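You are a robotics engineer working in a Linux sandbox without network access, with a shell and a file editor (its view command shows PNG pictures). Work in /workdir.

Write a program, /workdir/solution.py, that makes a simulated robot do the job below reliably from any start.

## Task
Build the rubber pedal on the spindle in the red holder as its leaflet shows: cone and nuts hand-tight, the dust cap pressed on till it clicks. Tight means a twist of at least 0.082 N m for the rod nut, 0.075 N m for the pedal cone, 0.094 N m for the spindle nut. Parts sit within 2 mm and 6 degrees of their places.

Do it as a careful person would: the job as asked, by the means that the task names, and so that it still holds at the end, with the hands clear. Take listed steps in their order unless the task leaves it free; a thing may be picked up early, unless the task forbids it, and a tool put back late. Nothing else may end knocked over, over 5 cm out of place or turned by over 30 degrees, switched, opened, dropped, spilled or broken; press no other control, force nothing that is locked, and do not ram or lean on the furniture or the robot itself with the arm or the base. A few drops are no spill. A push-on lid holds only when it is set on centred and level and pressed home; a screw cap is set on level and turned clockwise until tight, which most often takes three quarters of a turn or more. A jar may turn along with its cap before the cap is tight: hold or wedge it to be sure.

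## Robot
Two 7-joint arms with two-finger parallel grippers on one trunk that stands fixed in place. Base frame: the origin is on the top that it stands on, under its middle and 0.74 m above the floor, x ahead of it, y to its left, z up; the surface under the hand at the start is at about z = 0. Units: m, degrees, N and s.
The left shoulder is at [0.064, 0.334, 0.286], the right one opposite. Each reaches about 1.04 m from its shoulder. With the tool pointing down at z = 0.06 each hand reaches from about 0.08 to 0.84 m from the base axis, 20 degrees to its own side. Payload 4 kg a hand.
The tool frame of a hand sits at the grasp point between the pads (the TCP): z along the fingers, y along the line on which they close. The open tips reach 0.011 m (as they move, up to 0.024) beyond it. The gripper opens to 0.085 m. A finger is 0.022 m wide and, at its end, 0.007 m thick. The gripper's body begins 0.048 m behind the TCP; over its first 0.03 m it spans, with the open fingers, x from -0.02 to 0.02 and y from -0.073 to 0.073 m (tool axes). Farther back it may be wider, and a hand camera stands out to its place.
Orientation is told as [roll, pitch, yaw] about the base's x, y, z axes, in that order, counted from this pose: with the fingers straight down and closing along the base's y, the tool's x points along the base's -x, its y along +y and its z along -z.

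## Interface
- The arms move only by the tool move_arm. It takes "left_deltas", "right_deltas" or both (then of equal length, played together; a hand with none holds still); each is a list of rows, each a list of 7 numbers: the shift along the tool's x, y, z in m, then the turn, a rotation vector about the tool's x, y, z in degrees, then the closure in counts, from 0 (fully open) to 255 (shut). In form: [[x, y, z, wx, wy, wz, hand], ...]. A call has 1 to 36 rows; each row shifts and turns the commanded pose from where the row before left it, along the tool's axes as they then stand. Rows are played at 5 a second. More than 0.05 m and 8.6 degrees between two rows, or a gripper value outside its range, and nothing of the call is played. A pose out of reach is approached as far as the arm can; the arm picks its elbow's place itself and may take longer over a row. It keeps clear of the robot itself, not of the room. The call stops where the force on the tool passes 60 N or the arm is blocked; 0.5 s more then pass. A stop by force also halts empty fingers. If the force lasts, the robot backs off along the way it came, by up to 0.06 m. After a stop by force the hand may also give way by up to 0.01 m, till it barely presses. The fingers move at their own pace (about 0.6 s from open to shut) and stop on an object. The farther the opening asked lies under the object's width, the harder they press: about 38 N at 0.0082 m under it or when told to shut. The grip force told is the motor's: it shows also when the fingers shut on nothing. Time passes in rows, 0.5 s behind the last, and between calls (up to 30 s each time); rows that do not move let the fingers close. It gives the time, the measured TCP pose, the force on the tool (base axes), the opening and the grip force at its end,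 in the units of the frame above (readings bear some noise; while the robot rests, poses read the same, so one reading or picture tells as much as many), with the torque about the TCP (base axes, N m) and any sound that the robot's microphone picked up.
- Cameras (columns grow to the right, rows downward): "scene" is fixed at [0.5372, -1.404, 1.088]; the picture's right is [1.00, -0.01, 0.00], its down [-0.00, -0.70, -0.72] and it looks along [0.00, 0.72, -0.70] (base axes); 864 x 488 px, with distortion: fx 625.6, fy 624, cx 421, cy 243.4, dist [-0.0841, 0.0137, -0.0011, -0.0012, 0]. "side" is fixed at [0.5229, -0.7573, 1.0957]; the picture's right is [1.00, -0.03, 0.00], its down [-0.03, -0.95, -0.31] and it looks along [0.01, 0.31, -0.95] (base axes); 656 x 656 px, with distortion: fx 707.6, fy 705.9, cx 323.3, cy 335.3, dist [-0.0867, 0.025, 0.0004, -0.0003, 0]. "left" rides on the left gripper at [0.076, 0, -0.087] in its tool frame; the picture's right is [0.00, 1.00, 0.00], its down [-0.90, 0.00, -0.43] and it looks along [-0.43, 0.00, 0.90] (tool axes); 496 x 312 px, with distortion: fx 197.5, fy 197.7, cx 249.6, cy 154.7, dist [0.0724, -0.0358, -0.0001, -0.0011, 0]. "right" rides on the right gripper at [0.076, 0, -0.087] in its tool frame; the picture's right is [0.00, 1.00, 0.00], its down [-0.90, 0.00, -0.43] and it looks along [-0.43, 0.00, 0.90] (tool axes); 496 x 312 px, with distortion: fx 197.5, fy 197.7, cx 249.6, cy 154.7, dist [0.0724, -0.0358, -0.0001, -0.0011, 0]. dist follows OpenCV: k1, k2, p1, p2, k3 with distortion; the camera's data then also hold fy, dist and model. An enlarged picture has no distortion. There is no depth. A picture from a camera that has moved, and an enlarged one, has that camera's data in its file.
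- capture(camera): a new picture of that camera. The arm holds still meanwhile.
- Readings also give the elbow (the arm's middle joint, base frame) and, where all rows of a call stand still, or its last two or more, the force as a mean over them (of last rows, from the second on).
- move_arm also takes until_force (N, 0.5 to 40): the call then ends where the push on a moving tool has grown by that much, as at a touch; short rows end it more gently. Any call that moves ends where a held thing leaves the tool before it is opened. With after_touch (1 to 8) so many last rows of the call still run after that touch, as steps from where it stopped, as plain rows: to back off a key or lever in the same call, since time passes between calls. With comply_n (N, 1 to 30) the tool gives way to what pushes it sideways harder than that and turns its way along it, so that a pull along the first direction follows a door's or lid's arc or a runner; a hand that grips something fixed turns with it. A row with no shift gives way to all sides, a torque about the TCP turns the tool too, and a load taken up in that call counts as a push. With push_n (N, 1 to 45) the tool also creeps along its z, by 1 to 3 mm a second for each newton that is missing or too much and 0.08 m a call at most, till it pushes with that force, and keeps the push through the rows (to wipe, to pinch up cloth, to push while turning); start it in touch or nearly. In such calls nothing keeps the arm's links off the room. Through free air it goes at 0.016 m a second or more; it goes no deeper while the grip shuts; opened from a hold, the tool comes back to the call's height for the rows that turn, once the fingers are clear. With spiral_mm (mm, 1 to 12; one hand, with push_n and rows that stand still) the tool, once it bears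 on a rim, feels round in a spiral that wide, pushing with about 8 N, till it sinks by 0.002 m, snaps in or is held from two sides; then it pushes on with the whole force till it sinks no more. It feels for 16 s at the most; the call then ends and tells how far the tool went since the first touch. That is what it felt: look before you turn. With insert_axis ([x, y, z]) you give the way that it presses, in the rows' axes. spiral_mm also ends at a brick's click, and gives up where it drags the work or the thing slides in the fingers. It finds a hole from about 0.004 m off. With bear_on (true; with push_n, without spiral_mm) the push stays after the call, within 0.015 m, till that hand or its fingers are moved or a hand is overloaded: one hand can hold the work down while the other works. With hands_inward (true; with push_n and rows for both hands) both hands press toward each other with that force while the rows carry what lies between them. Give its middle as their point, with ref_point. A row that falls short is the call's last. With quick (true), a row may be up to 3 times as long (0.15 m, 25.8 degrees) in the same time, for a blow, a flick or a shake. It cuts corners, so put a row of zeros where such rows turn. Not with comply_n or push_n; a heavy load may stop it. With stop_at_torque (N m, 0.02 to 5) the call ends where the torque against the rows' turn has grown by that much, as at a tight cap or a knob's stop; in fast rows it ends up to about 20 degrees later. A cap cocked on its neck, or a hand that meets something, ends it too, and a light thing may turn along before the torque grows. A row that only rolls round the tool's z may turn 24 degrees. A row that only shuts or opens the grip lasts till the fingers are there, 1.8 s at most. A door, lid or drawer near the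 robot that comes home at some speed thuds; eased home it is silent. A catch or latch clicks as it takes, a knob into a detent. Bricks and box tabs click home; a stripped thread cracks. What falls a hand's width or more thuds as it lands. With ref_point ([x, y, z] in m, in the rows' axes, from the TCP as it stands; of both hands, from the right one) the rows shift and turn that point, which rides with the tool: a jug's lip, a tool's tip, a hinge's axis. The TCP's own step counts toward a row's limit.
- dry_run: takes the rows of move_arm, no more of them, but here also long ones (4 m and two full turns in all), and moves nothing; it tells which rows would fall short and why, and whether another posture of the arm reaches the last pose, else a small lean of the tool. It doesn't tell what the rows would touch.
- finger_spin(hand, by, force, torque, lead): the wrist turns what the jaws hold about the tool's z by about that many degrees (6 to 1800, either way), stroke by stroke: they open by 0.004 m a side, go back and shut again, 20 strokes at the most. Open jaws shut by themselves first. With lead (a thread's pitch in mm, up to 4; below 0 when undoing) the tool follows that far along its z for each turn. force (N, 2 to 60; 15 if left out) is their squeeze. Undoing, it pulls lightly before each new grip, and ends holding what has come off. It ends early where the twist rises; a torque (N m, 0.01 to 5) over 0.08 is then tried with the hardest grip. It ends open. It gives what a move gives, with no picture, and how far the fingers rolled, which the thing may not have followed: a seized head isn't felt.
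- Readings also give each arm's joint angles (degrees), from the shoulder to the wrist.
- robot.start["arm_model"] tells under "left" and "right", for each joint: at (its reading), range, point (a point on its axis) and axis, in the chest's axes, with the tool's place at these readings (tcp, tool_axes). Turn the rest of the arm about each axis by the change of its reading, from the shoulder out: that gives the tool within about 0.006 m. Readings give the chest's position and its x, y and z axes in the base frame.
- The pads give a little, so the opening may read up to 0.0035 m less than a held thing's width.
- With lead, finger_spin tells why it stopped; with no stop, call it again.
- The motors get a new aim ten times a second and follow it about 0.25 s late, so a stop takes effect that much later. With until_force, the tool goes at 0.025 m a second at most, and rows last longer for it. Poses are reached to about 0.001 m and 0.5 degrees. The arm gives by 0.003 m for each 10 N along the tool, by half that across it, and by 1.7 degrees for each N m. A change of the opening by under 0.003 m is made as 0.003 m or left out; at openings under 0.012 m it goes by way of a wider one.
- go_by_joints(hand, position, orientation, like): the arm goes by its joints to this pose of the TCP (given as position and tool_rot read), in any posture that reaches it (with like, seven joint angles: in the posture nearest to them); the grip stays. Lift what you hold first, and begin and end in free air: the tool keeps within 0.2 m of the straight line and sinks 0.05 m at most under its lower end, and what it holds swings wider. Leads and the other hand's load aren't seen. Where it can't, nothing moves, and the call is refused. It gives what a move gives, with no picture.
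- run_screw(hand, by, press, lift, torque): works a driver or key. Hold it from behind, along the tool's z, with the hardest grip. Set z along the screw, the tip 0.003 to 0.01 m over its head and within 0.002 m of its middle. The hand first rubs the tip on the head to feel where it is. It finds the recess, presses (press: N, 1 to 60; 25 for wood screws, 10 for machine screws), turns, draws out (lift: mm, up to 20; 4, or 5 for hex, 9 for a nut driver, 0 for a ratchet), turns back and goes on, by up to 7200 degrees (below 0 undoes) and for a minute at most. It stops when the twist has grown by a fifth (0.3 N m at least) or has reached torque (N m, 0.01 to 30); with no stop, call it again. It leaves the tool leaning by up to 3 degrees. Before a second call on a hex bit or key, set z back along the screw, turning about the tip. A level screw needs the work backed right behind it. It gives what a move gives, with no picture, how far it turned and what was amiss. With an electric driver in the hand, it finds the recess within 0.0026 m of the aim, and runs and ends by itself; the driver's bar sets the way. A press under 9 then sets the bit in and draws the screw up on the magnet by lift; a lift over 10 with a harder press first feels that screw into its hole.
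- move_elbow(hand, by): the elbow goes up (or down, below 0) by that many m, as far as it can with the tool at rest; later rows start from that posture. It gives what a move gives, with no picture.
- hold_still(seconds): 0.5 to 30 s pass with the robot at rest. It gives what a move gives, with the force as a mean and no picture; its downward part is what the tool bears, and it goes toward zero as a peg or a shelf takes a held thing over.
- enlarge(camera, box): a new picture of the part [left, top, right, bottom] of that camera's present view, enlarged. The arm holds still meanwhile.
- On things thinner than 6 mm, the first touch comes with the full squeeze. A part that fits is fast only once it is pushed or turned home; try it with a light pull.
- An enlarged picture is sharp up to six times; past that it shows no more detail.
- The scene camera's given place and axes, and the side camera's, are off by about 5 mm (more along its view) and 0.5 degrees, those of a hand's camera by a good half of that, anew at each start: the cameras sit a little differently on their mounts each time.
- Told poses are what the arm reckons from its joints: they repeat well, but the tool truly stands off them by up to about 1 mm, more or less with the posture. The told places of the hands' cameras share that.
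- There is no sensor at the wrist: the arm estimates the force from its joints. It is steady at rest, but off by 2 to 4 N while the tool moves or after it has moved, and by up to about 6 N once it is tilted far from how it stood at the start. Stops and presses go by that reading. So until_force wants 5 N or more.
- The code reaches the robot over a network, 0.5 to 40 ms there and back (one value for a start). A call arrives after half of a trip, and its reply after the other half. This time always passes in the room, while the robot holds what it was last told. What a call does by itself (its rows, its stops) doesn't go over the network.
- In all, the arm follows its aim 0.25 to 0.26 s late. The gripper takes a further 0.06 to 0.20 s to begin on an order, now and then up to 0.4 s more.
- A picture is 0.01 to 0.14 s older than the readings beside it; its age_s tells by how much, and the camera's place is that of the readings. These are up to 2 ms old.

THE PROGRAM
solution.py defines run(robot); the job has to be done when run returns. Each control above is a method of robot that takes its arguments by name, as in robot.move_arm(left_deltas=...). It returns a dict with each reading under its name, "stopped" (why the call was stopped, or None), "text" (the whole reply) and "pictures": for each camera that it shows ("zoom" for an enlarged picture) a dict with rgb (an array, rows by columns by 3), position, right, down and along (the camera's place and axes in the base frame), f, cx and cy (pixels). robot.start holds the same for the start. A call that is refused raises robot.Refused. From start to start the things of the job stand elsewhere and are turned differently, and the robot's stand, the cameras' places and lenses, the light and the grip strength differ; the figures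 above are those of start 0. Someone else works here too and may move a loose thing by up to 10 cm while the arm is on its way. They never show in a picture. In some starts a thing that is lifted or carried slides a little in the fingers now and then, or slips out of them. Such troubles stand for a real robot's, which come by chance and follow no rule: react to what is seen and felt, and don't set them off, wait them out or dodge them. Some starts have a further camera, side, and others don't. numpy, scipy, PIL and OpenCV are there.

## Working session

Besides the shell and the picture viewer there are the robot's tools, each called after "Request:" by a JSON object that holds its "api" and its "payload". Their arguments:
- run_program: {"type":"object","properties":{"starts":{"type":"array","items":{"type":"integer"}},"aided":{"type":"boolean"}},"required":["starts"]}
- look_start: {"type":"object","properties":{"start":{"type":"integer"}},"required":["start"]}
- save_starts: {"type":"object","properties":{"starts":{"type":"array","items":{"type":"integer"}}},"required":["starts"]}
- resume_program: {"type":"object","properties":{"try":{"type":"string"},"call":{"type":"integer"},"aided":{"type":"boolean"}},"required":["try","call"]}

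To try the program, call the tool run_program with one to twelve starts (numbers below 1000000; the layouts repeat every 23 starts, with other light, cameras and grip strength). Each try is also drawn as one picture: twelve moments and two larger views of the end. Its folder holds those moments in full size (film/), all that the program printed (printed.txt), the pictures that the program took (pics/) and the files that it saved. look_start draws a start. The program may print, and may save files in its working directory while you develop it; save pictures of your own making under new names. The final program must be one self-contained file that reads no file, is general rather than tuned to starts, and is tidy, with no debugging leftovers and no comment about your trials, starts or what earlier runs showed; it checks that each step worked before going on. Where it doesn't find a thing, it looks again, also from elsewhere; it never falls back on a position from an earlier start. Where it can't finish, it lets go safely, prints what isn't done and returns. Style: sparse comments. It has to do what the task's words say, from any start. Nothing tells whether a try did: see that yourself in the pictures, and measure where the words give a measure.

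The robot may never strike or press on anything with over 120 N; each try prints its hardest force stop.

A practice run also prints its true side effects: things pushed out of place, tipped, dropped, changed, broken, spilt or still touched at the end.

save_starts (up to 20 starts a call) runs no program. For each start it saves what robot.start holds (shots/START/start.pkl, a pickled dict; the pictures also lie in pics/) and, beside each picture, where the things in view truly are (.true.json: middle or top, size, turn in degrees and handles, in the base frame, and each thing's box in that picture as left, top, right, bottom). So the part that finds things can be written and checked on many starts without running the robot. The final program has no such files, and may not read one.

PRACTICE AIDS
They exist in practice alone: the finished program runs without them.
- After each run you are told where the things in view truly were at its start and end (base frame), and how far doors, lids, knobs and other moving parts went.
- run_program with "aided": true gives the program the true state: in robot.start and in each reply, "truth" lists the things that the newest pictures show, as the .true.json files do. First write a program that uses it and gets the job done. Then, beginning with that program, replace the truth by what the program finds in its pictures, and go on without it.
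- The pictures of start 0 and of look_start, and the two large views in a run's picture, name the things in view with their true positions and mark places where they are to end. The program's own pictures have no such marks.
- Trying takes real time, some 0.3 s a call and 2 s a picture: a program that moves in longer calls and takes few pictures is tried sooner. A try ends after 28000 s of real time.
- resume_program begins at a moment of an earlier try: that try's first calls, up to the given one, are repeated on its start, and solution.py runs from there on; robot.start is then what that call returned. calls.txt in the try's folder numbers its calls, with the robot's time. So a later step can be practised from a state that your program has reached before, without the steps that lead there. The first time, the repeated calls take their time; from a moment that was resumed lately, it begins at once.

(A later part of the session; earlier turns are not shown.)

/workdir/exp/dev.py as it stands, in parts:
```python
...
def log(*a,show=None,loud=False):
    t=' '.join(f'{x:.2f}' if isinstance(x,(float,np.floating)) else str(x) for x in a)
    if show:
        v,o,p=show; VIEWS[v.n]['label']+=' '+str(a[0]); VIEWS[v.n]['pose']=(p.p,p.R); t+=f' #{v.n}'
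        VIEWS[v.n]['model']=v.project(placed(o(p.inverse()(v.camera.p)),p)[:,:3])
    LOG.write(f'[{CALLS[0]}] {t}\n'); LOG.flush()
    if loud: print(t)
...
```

```bash
cd /workdir && cat > lg.sh <<'E'
#!/bin/bash
# lg.sh RUN [grep-pattern]
grep -v "inspect2\|SAVED" runs/$1*/log.txt | grep -E "${2:-.}" | cut -c1-${W:-170}
E
chmod +x lg.sh; ./lg.sh 023 "found|leaflet|STEP|grip|seat|inspect|TROUBLE|STOP|HEARD|sight|hover" | tail -62
```

```text
[80] leaflet [-15. 134.   0.] 1.37
[80] found dust seal [ 403.6  -333.44   18.63] -45.46 0.96
[80] found outer plate [ 862.48 -454.68   11.63] 134.21 0.91
[80] found race cup [ 702.7  -357.57   -0.37] -30.38 0.89
[80] found inner plate [ 520.21 -261.42    3.34] 125.07 0.87
[80] found brass washer [ 505.23 -408.27   18.63] -0.37 0.86
[80] found dust cap [ 588.7  -310.51   -0.37] -0.37 0.84
[80] found cone [ 835.63 -631.92   -0.37] 44.62 0.84
[80] found tread block [ 633.74 -264.16   -0.37] 72.74 0.81
[80] found tread block [ 586.53 -173.8    -0.37] 3.22 0.80
[80] found spindle nut [ 740.65 -509.56   -0.37] 77.53 0.78
[80] found barrel [ 566.83 -233.24   -0.37] -0.37 0.74
[80] found rod nut [ 486.73 -533.78   -0.37] 62.81 0.72
[80] found rod nut [ 841.1  -503.38   -0.37] -18.68 0.70
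[80] found ball race [ 438.09 -358.23   18.63] 44.76 0.61
[80] found ball race [ 471.9  -382.94   18.63] 14.66 0.52
[80] found reflector [ 782.94 -366.44    4.63] 137.12 0.51
[80] found reflector [ 747.84 -330.9     4.63] 137.09 0.50
[80] === STEP 0 dust seal 36.07
[82] sight dust seal [ 404.12 -333.91   18.46] -45.46 0.99 0.94 #25
[82] grip dust seal 40.96 [89.54 25.    0.  ] 24 room 8.12
[86] hover [0.37 0.59 0.01] 0.97 #26
[92] seat [-45.26  25.11   0.1 ] 0
[109] inspect dust seal [ 0.1  -0.07 -0.72] 0.00 0.87 #30
[109] === STEP 1 ball race 39.28
[111] sight ball race [ 437.89 -357.8    18.64] 44.76 0.50 0.44 #32
[111] grip ball race 41.93 [-75.24  25.     0.  ] 20.60 room 8.15
[114] hover [-0.01 -0.35  0.  ] 0.57 #33
[123] seat [14.81 24.92  0.01] 2
[142] inspect ball race [-0.58  0.09 -1.62] 0.00 0.58 #37
[142] === STEP 2 inner plate 42.17
[144] sight inner plate [ 520.42 -260.46    3.4 ] 125.28 0.88 0.98 #39
[144] grip inner plate 4.64 [35.28 -0.   -0.  ] 64.00 room 25.00
[147] hover [ 0.07 -0.37  0.07] 0.78 #40
[154] seat [44.71 -0.11  0.29] 0
[170] inspect inner plate [-0.52  0.49 -0.49] -0.13 0.86 #44
[170] === STEP 3 barrel 42.62
[172] sight barrel [ 566.36 -233.74   -0.38] -0.37 0.67 1.00 #46
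[172] grip barrel 0.81 [14.63 -0.   -0.  ] 16.60 room 17.22
[175] hover [ 0.09  0.24 -0.01] 0.70 #47
[180] seat [-15.25   0.19  -0.02] 0
[195] inspect barrel [-0.1   0.06  0.33] 0.00 0.66 #51
[195] === STEP 4 tread block 43.27
[197] sight tread block [ 586.15 -174.54   -0.35] 3.50 0.84 0.91 #53
[197] grip tread block 3.22 [ 3.5 -0.   0. ] 24 room 25.00
[200] hover [ 0.18  0.3  -0.05] 0.80 #54
[209] seat [-44.79  -0.09   0.16] 0
[228] inspect tread block [ 0.49 -0.96 -0.05] 0.16 0.78 #58
[228] === STEP 5 tread block 43.84
[230] sight tread block [ 634.39 -263.35   -0.34] 72.83 0.86 0.89 #60
[230] grip tread block 8.50 [-107.17    0.      0.  ] 24 room 25.00
[233] hover [0.58 0.08 0.01] 0.75 #61
[238] seat [-45.23  -0.08   0.18] 0
[257] inspect tread block [-0.42  0.55  0.  ] 0.34 0.58 #65
[257] === STEP 6 reflector 44.44
[259] sight reflector [ 747.98 -331.08    4.64] 133.16 0.63 0.00 #67
[267] TROUBLE 6 a place cannot be looked at
[272] sight reflector [ 782.8  -366.83    4.65] 133.06 0.76 0.00 #69
[280] TROUBLE 6 a place cannot be looked at
    self.fetch(kind, place.seat)
```

```bash
cd /workdir && python3 vw.py 023 "[67,69,32,33,36,37,38,58,59]" 3 0.8
```

```text
(no output)
```

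View /workdir/tmp/m1.png

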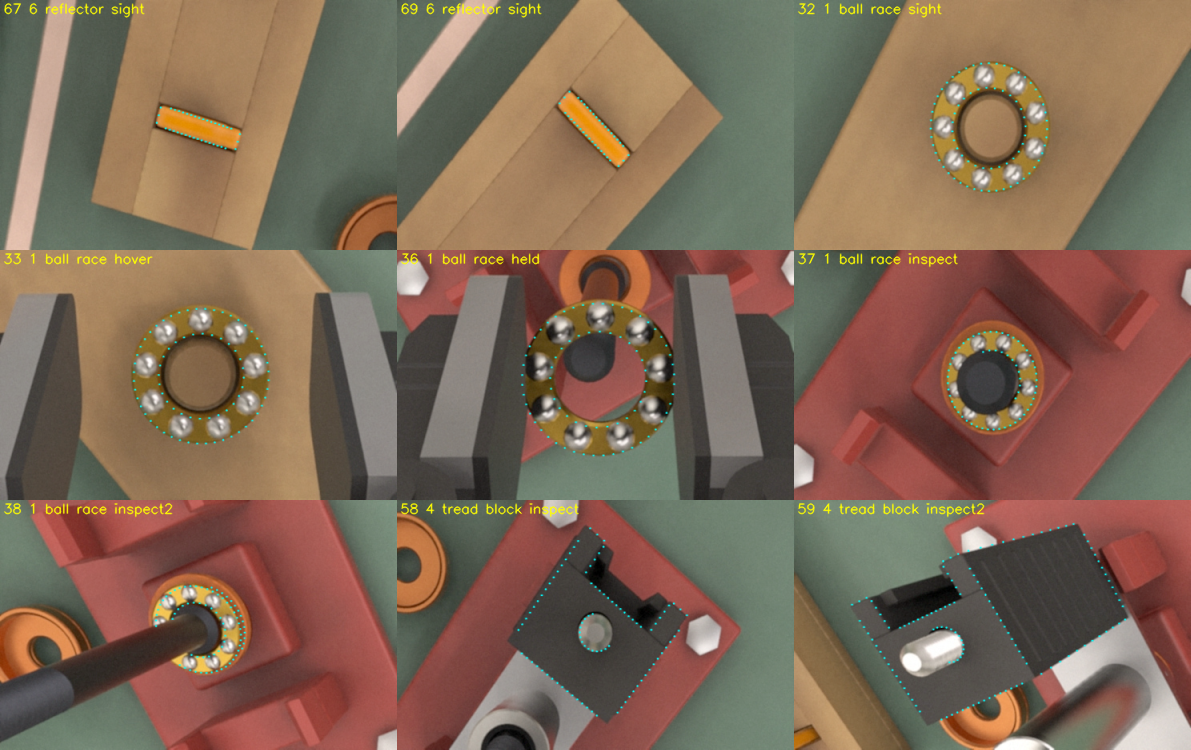

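```bash
cd /workdir && wc -l src/*.py exp/*.py && cat src/a_motion.py src/b_vision.py
```

```text
   211 src/a_motion.py
   229 src/b_vision.py
   105 src/c_space.py
   159 src/d_parts.py
   138 src/e_bench.py
   134 src/f_finding.py
   217 src/g_handling.py
   176 src/h_building.py
    86 exp/base.py
    66 exp/dev.py
    17 exp/e1.py
    35 exp/e10.py
    45 exp/e11.py
    16 exp/e12.py
    17 exp/e13.py
    12 exp/e14.py
    24 exp/e2.py
    31 exp/e3.py
    37 exp/e4.py
    20 exp/e5.py
    37 exp/e6.py
    18 exp/e7.py
    29 exp/e8.py
    64 exp/e9.py
    63 exp/fit.py
    19 exp/full.py
    20 exp/off.py
  2025 total
"""Builds the rubber pedal on the spindle in the red holder, in the order of its leaflet.

Lengths are in mm and angles in degrees. The right hand does the work and finds everything with its own camera.
A hand's attitude is (heading, tilt, roll): the heading points to the camera's side, the tilt leans the fingers that way.
"""
import itertools

import cv2
import numpy as np
from scipy.optimize import least_squares
from scipy.spatial.transform import Rotation

UP = np.array([0., 0., 1.])
FLIP = np.diag([1., -1., -1.])
UPPER_ARM, FOREARM, WRIST_TO_TCP = 420.8, 314.3, 309.5


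class Trouble(Exception):
    """A step went wrong in a way that another try may mend."""


def vec(*values):
    return np.array(values, float)


def lattice(*axes):
    return np.array(list(itertools.product(*axes)), float)


def steps(half, step):
    return np.arange(-int(half / step), int(half / step) + 1) * step


def wrap(angle, period=360.):
    return (angle + period / 2) % period - period / 2


def turn(rotvec):
    return Rotation.from_rotvec(rotvec, degrees=True).as_matrix()


def about_z(angle):
    return turn([0, 0, angle])


def toward(angle):
    return about_z(angle)[:, 0]


def bearing(v):
    return np.degrees(np.arctan2(v[1], v[0]))


def angle_of(R):
    return np.degrees(Rotation.from_matrix(R).magnitude())


def attitude(angles):
    return Rotation.from_euler('ZYX', np.asarray(angles, float) * [1, -1, 1], degrees=True).as_matrix() @ FLIP


def angles_of(R):
    return Rotation.from_matrix(R @ FLIP).as_euler('ZYX', degrees=True) * [1, -1, 1]


def tip_reach(gap):
    """How far the fingertips stand beyond the TCP at this opening."""
    return np.sqrt(57.5 ** 2 - (gap / 2 - 5.65) ** 2) - 33


def closure(gap):
    return int(round(np.interp(gap, [0, 11.2, 25.3, 52, 85.3], [252, 220, 180, 100, 0])))


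class Pose:
    def __init__(self, p, R=np.eye(3)):
        self.p, self.R = np.array(p, float), R

    def __call__(self, points):
        return np.asarray(points, float) @ self.R.T + self.p

    def __matmul__(self, other):
        return Pose(self(other.p), self.R @ other.R)

    def inverse(self):
        return Pose(-self.R.T @ self.p, self.R.T)

    def moved(self, shift):
        return Pose(self.p + shift, self.R)

    @property
    def yaw(self):
        return bearing(self.R[:, 0])

    @property
    def lean(self):
        return np.degrees(np.arccos(np.clip(self.R[2, 2], -1, 1)))


class Hand:
    def __init__(self, robot, side):
        self.robot, self.side, self.count, self.heard = robot, side, 0, ''
        self.shoulder = 1000 * (vec(*robot.start['chest position']) + robot.start['arm_model'][side]['point'][1])
        self.read(robot.start)
        self.sync()

    def read(self, reply):
        def get(name):
            return np.array(reply[f'{self.side}_{name}'], float)
        R = Rotation.from_euler('xyz', get('tool_rot'), degrees=True).as_matrix() @ np.diag([-1., 1., -1.])
        self.pose = Pose(1000 * get('position'), R)
        self.joints, self.force, self.elbow = get('joint angles'), get('ft_force'), 1000 * get('elbow')
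        self.gap, self.squeeze = 1000 * float(get('finger_gap')), float(get('grasp_force'))
        self.heard += str(reply.get('heard') or '')
        return reply

    def sync(self):
        """Takes the measured pose for the commanded one."""
        self.aim, self.angles = self.pose.p.copy(), angles_of(self.pose.R)
        q = self.joints
        near = bearing(self.aim - self.shoulder) + q[6] + q[4] * np.cos(np.radians(q[5]))
        self.angles[0] = near + wrap(self.angles[0] - near)

    def unwound(self, pose):
        angles = angles_of(pose.R)
        ahead = bearing(pose.p - self.shoulder)
        angles[0] = ahead + wrap(angles[0] - ahead)
        return angles

    def posture(self, pose):
        """Wrist distance, wrist bend, wrist roll and elbow place with the elbow up."""
        z = pose.R[:, 2]
        wrist = pose.p - WRIST_TO_TCP * z
        span = np.linalg.norm(wrist - self.shoulder)
        out = (wrist - self.shoulder) / span
        side = np.cross(UP, out)
        along = min((span ** 2 + UPPER_ARM ** 2 - FOREARM ** 2) / (2 * span), UPPER_ARM)
        elbow = self.shoulder + along * out + np.sqrt(UPPER_ARM ** 2 - along ** 2) * np.cross(out, side) / np.linalg.norm(side)
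        forearm = (wrist - elbow) / np.linalg.norm(wrist - elbow)
        hinge = np.cross(forearm, z)
        bend = np.degrees(np.arctan2(np.linalg.norm(hinge), forearm @ z))
        roll = np.degrees(np.arctan2(np.cross(hinge, pose.R[:, 1]) @ z, -hinge @ pose.R[:, 1]))
        return span, bend, roll, elbow

    def reaches(self, pose, spare=0.):
        span, bend, roll, _ = self.posture(pose)
        return 265 + spare < span < 729 - spare and 12 + spare / 2 < bend < 112 and abs(roll) < 168 - spare / 2

    def rows(self, p, angles, step):
        shift, swing = p - self.aim, angles - self.angles
        n = int(max(1, np.ceil(np.linalg.norm(shift) / step), np.ceil(np.linalg.norm(swing) / 7.5)))
        rows, R = [], attitude(self.angles)
        for i in range(1, n + 1):
            after = attitude(self.angles + swing * i / n)
            spin = Rotation.from_matrix(R.T @ after).as_rotvec(degrees=True)
            rows.append([*(R.T @ shift / n / 1000).tolist(), *spin.tolist(), self.count])
            R = after
        self.aim, self.angles = np.array(p, float), np.array(angles, float)
        return rows

    def rest(self, n):
        return [[0, 0, 0, 0, 0, 0, self.count]] * n

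    def play(self, rows, **options):
        """Plays the rows; returns why they were stopped, if they were."""
        for i in range(0, len(rows), 36):
            reply = self.read(self.robot.move_arm(**{f'{self.side}_deltas': rows[i:i + 36]}, **options))
            if reply['stopped']:
                self.sync()
                return reply['stopped']
        return None

    def off_aim(self):
        return np.linalg.norm(self.pose.p - self.aim) > 2.5 or angle_of(self.pose.R.T @ attitude(self.angles)) > 0.9

    def move(self, *poses, step=35.):
        """Goes through the poses in free air."""
        for _ in range(3):
            stopped = self.play([row for pose in poses for row in self.rows(pose.p, self.unwound(pose), step) + self.rest(1)])
            if stopped:
                raise Trouble(f'a move was stopped: {stopped}')
            if not self.off_aim():
                return
            self.sync()
            self.raise_elbow(5)
            poses = poses[-1:]
        raise Trouble('a pose is out of reach')

    def settle(self, goal, within=0.3):
        """Brings the measured pose to the goal. The arm ignores tiny steps, so each one goes by way of a small hop."""
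        for _ in range(5):
            shift, swing = goal.p - self.pose.p, wrap(angles_of(goal.R) - angles_of(self.pose.R))
            if np.linalg.norm(shift * [1, 1, 0.4]) < within and np.abs(swing).max() < 1.5 * within:
                return
            p, angles = self.aim + shift, self.angles + swing
            if self.play(self.rows(p + 3 * UP, angles, 20) + self.rest(1) + self.rows(p, angles, 1.5) + self.rest(1)):
                raise Trouble('the hand met something')

    def shift(self, by, step=10., **options):
        return self.play(self.rows(self.aim + by, self.angles, step) + self.rest(not options), **options)

    def wait(self):
        self.read(self.robot.hold_still(seconds=0.5))

    def raise_elbow(self, sag=25.):
        if self.posture(self.pose)[3][2] - self.elbow[2] > sag:
            self.read(self.robot.move_elbow(hand=self.side, by=0.3))

    def grip(self, gap):
        self.count = closure(gap) if gap > 0 else 255
        self.play(self.rest(1))


# Cameras and edge models. A model is an array of rows: a point on an edge, then the edge's direction.

def circle(radius, z, centre=(0, 0), n=40):
    a = 2 * np.pi * (np.arange(n) + 0.5) / n
    c, s = np.cos(a), np.sin(a)
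    return np.c_[centre[0] + radius * c, centre[1] + radius * s, np.full(n, float(z)), -s, c, np.zeros(n)]


def line(a, b, n=8, margin=0.12):
    a, b = vec(*a), vec(*b)
    return np.c_[a + (b - a) * np.linspace(margin, 1 - margin, n)[:, None], np.tile((b - a) / np.linalg.norm(b - a), (n, 1))]


def polygon(corners, z, spacing=1.5):
    sides = zip(corners, np.roll(corners, -1, 0))
    return np.vstack([line([*a, z], [*b, z], int(np.clip(np.linalg.norm(np.subtract(a, b)) / spacing, 2, 16)))
                      for a, b in sides])


def hexagon(flats, z, centre=(0, 0)):
    return polygon([centre + flats / 3 ** 0.5 * toward(a)[:2] for a in range(30, 390, 60)], z, 1.1)


def oblong(x, y, z, spacing=1.5):
    return polygon([(-x, -y), (x, -y), (x, y), (-x, y)], z, spacing)


def flanks(eye, radius, low, high, centre=(0, 0), n=10):
    """The two outlines of an upright cylinder as seen from eye."""
    away = eye[:2] - centre
    spread = np.degrees(np.arccos(min(1., radius / (np.linalg.norm(away) + 1e-9))))
    if spread < 65:
        return np.zeros((0, 6))
    feet = [centre + radius * toward(bearing(away) + s * spread)[:2] for s in (-1, 1)]
    return np.vstack([line([*f, low], [*f, high], n) for f in feet])


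def placed(model, pose):
    return np.c_[pose(model[:, :3]), model[:, 3:] @ pose.R.T]


def sample(image, uv):
    flat = np.asarray(uv, np.float32).reshape(-1, uv.shape[-2], 2)
    out = cv2.remap(image, flat[..., 0], flat[..., 1], cv2.INTER_LINEAR, borderMode=cv2.BORDER_REPLICATE)
    return out.reshape(uv.shape[:-1] + image.shape[2:])


def tone(rgb):
    """The logarithms of the brightness, and of red and of blue over green."""
    r, g, b = np.moveaxis(np.log(rgb + 4.), -1, 0)
    return np.stack([(r + g + b) / 3, r - g, b - g], -1)


def edge_field(image, floor):
    """Edge directions as doubled angles, with a length near 1 wherever the contrast is well over floor."""
    gx, gy = (cv2.Sobel(image, cv2.CV_32F, *d, scale=1 / 8) for d in ((1, 0), (0, 1)))
    xx, yy, xy = (cv2.transform(product, np.ones((1, 3))) for product in (gx * gx, gy * gy, gx * gy))
    return np.dstack([xx - yy, 2 * xy]) / (xx + yy + floor ** 2)[..., None]


class View:
    """An undistorted picture with its camera's pose (x right, y down, z along)."""

    def __init__(self, picture, correction):
        self.rgb, self.f, self.centre = picture['rgb'], picture['f'], vec(picture['cx'], picture['cy'])
        self.image = cv2.GaussianBlur(self.rgb.astype(np.float32), (0, 0), 0.8)
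        self.size = vec(*self.rgb.shape[1::-1])
        u, _, vt = np.linalg.svd(np.c_[picture['right'], picture['down'], picture['along']])
        self.told = Pose(1000 * vec(*picture['position']), u @ vt)
        self.camera, self.fields = self.told @ correction, {}

    def project(self, points):
        d = (points - self.camera.p) @ self.camera.R
        return d[..., :2] / np.maximum(d[..., 2:], 1.) * self.f + self.centre

    def on_level(self, uv, z):
        x = (np.asarray(uv, float) - self.centre) / self.f
        ray = np.concatenate([x, np.ones_like(x[..., :1])], -1) @ self.camera.R.T
        return self.camera.p + ray * (z - self.camera.p[2]) / np.minimum(ray[..., 2:], -1e-3)

    def inside(self, uv, border=3):
        return np.all((uv > border) & (uv < self.size - 1 - border), -1)

    def tones(self, points):
        return tone(sample(self.image, self.project(points)))

    def trace(self, model):
        uv = self.project(model[..., :3])
        along = self.project(model[..., :3] + 0.1 * model[..., 3:]) - uv
        return uv, along / (np.linalg.norm(along, axis=-1, keepdims=True) + 1e-9)

    def edges(self, model, reach):
        """The picture's edge next to each model point, the normals, and weights by contrast."""
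        uv, along = self.trace(model)
        normal = along[:, ::-1] * [1, -1]
        k = np.arange(-reach - 1.5, reach + 1.6, 0.5)
        across = uv[:, None] + normal[:, None] * k[:, None]
        profile = sum(sample(self.image, across + s * along[:, None]) for s in (-1.5, 0, 1.5)) / 3
        slope, k = np.linalg.norm(profile[:, 4:] - profile[:, :-4], axis=2) / 2, k[2:-2]
        peak = (slope[:, 1:-1] >= slope[:, 2:]) & (slope[:, 1:-1] > slope[:, :-2])
        merit = peak * np.sqrt(slope[:, 1:-1]) * np.exp(-0.75 * (k[1:-1] / reach) ** 2)
        i, j = np.arange(len(uv)), merit.argmax(1) + 1
        a, b, c = slope[i, j - 1], slope[i, j], slope[i, j + 1]
        offset = k[j] + 0.5 * np.clip(0.5 * (a - c) / np.minimum(a - 2 * b + c, -1e-6), -1, 1)
        weight = peak.any(1) * np.clip((b - 2) / 5, 0, 1) * self.inside(uv)
        return uv + normal * offset[:, None], normal, weight

    def agreement(self, models, blur=1.):
        """How well each of a stack of models lies on edges of the picture, 1 at best."""
        if blur not in self.fields:
            self.fields[blur] = edge_field(cv2.GaussianBlur(self.image, (0, 0), blur), 3. / (1 + blur / 2))
        uv, along = self.trace(models)
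        doubled = np.stack([along[..., 1] ** 2 - along[..., 0] ** 2, -2 * along[..., 0] * along[..., 1]], -1)
        return ((sample(self.fields[blur], uv) * doubled).sum(-1) * self.inside(uv)).mean(-1)

    def top_down(self, frame, half, pixel):
        """The picture redrawn on the frame's level: the image, its mask and the place of each pixel."""
        x, y = np.meshgrid(*(steps(h, pixel) for h in half))
        places = frame(np.dstack([x, y, 0 * x]))
        uv = self.project(places)
        shrink = pixel * self.f / np.linalg.norm(self.camera.p - frame.p)
        image = cv2.GaussianBlur(self.image, (0, 0), shrink / 2) if shrink > 1.3 else self.image
        return sample(image, uv), self.inside(uv, 1), places

    def matches(self, model, frame, half, pixel, yaws, count=1):
        """The poses near the frame at which the top of the model lies best on edges, each with its score."""
        top = model[model[:, 2] == model[0, 2]]
        n = int(np.ceil(np.linalg.norm(top[:, :2], axis=1).max() / pixel))
        image, mask, places = self.top_down(frame.moved(top[0, 2] * UP), np.add(half, n * pixel), pixel)
        field = np.float32(edge_field(cv2.GaussianBlur(image, (0, 0), 0.6), 2.5) * mask[..., None])
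        scores = []
        for yaw in yaws:
            m = placed(top, Pose([0, 0, 0], about_z(yaw)))
            stencil = np.zeros((2 * n + 1, 2 * n + 1, 2), np.float32)
            cell = np.round(m[:, :2] / pixel).astype(int) + n
            np.add.at(stencil, (cell[:, 1], cell[:, 0]), np.c_[m[:, 4] ** 2 - m[:, 3] ** 2, -2 * m[:, 3] * m[:, 4]])
            scores.append(cv2.matchTemplate(field, stencil, cv2.TM_CCORR) / len(m))
        best, turns = np.max(scores, 0), np.argmax(scores, 0)
        peaks = sorted(zip(*np.nonzero((best == cv2.dilate(best, np.ones((n, n)))) & (best >= min(0.15, best.max())))), key=lambda i: -best[i])
        return [(Pose(places[i + n, j + n] - top[0, 2] * UP, frame.R @ about_z(yaws[turns[i, j]])), float(best[i, j]))
                for i, j in peaks[:count]]


def fit_edges(views, models_at, spread, reaches=(6, 4, 2.5, 2)):
    """Finds the x, zero to start with and of the given spread, that lays models_at(x) on the views' edges.

    Returns x and the share of model points that lie on an edge.
    """
    spread = np.asarray(spread, float)
    x = np.zeros(len(spread))

    def misses(at, found):
        return np.concatenate([((v.project(m[:, :3]) - f[0]) * f[1]).sum(1) for v, m, f in zip(views, models_at(at), found)])

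    for reach in reaches:
        found = [v.edges(m, reach) for v, m in zip(views, models_at(x))]
        contrast = np.concatenate([f[2] for f in found])
        r = misses(x, found)
        J = np.stack([(misses(x + 1e-3 * d, found) - r) / 1e-3 for d in np.eye(len(x))], 1)
        dx = np.zeros(len(x))
        for i in range(8):
            scale = max(reach * 0.7 ** i, 0.35 * reach)
            w = 0.3 * contrast / (1 + ((r + J @ dx) / scale) ** 2) ** 2
            dx = -np.linalg.solve(J.T @ (J * w[:, None]) + np.diag(spread ** -2.), J.T @ (w * r) + x / spread ** 2)
        x = x + dx
    return x, float(np.mean((contrast > 0.25) & (np.abs(misses(x, found)) < 1.2)))


def fit_pose(views, outline, start, spread, pivot=(0, 0, 0), reaches=(6, 4, 2.5, 2), axes=np.eye(3)):
    """Refines a pose. outline(eye) gives the model; spread limits the shifts along and turns about the axes."""
    models = [outline(start.inverse()(v.camera.p)) for v in views]
    centre = start(pivot)

    def pose_at(x):
        R = turn(axes @ x[3:])
        return Pose(centre + axes @ x[:3] + R @ (start.p - centre), R @ start.R)

    x, share = fit_edges(views, lambda at: [placed(m, pose_at(at)) for m in models], np.maximum(spread, 1e-3), reaches)
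    return pose_at(x), share


class Camera:
    """The camera on a hand."""

    def __init__(self, hand):
        self.hand, self.lens = hand, hand.robot.start['pictures'][hand.side]
        self.correction = Pose([0, 0, 0])
        self.told = hand.pose.inverse() @ View(self.lens, self.correction).told

    @property
    def mount(self):
        return self.told @ self.correction

    def pixel(self, tool, points):
        d = (tool @ self.mount).inverse()(points)
        x = d[..., :2] / np.maximum(d[..., 2:], 1.)
        r2 = np.minimum((x * x).sum(-1, keepdims=True), 2.)
        k = self.lens['dist']
        return x * (1 + k[0] * r2 + k[1] * r2 ** 2) * self.lens['f'] + [self.lens['cx'], self.lens['cy']]

    def look(self, points, margin=0., zoom=6.):
        """An enlarged picture that holds the points with a margin round them."""
        points = np.atleast_2d(points)
        size = vec(*self.lens['rgb'].shape[1::-1])
        uv = self.pixel(self.hand.pose, points)
        extra = margin * self.lens['f'] / np.linalg.norm(self.hand.pose(self.mount.p) - points.mean(0))
        half = size / 2 * np.clip(((np.ptp(uv, axis=0) + 2 * extra) / size).max(), 1 / zoom, 1)
        middle = np.clip((uv.min(0) + uv.max(0)) / 2, half, size - half)
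        return View(self.enlarged(middle, half), self.correction)

    def enlarged(self, middle, half):
        return self.hand.robot.enlarge(camera=self.hand.side, box=np.r_[middle - half, middle + half].tolist())['pictures']['zoom']

    def panorama(self, f=620.):
        """All that the camera sees ahead of the fingers, pieced together from six enlarged pictures."""
        size, centre = vec(*self.lens['rgb'].shape[1::-1]), f * vec(1.04, 0.73)
        canvas = np.zeros((int(0.8 * f), int(2.08 * f), 3), np.uint8)
        for middle in itertools.product((0.21, 0.79, 0.5), (0.41, 0.16)):
            tile = self.enlarged(size * middle, size * 0.16)
            scale = f / tile['f']
            shift = centre - scale * vec(tile['cx'], tile['cy'])
            cv2.warpAffine(tile['rgb'], np.c_[scale * np.eye(2), shift], canvas.shape[1::-1], canvas, borderMode=cv2.BORDER_TRANSPARENT)
        return View({**tile, 'rgb': canvas, 'f': f, 'cx': centre[0], 'cy': centre[1]}, self.correction)

    def tool_for(self, eye, angles):
        R = attitude(angles)
        return Pose(eye - R @ self.mount.p, R)
```

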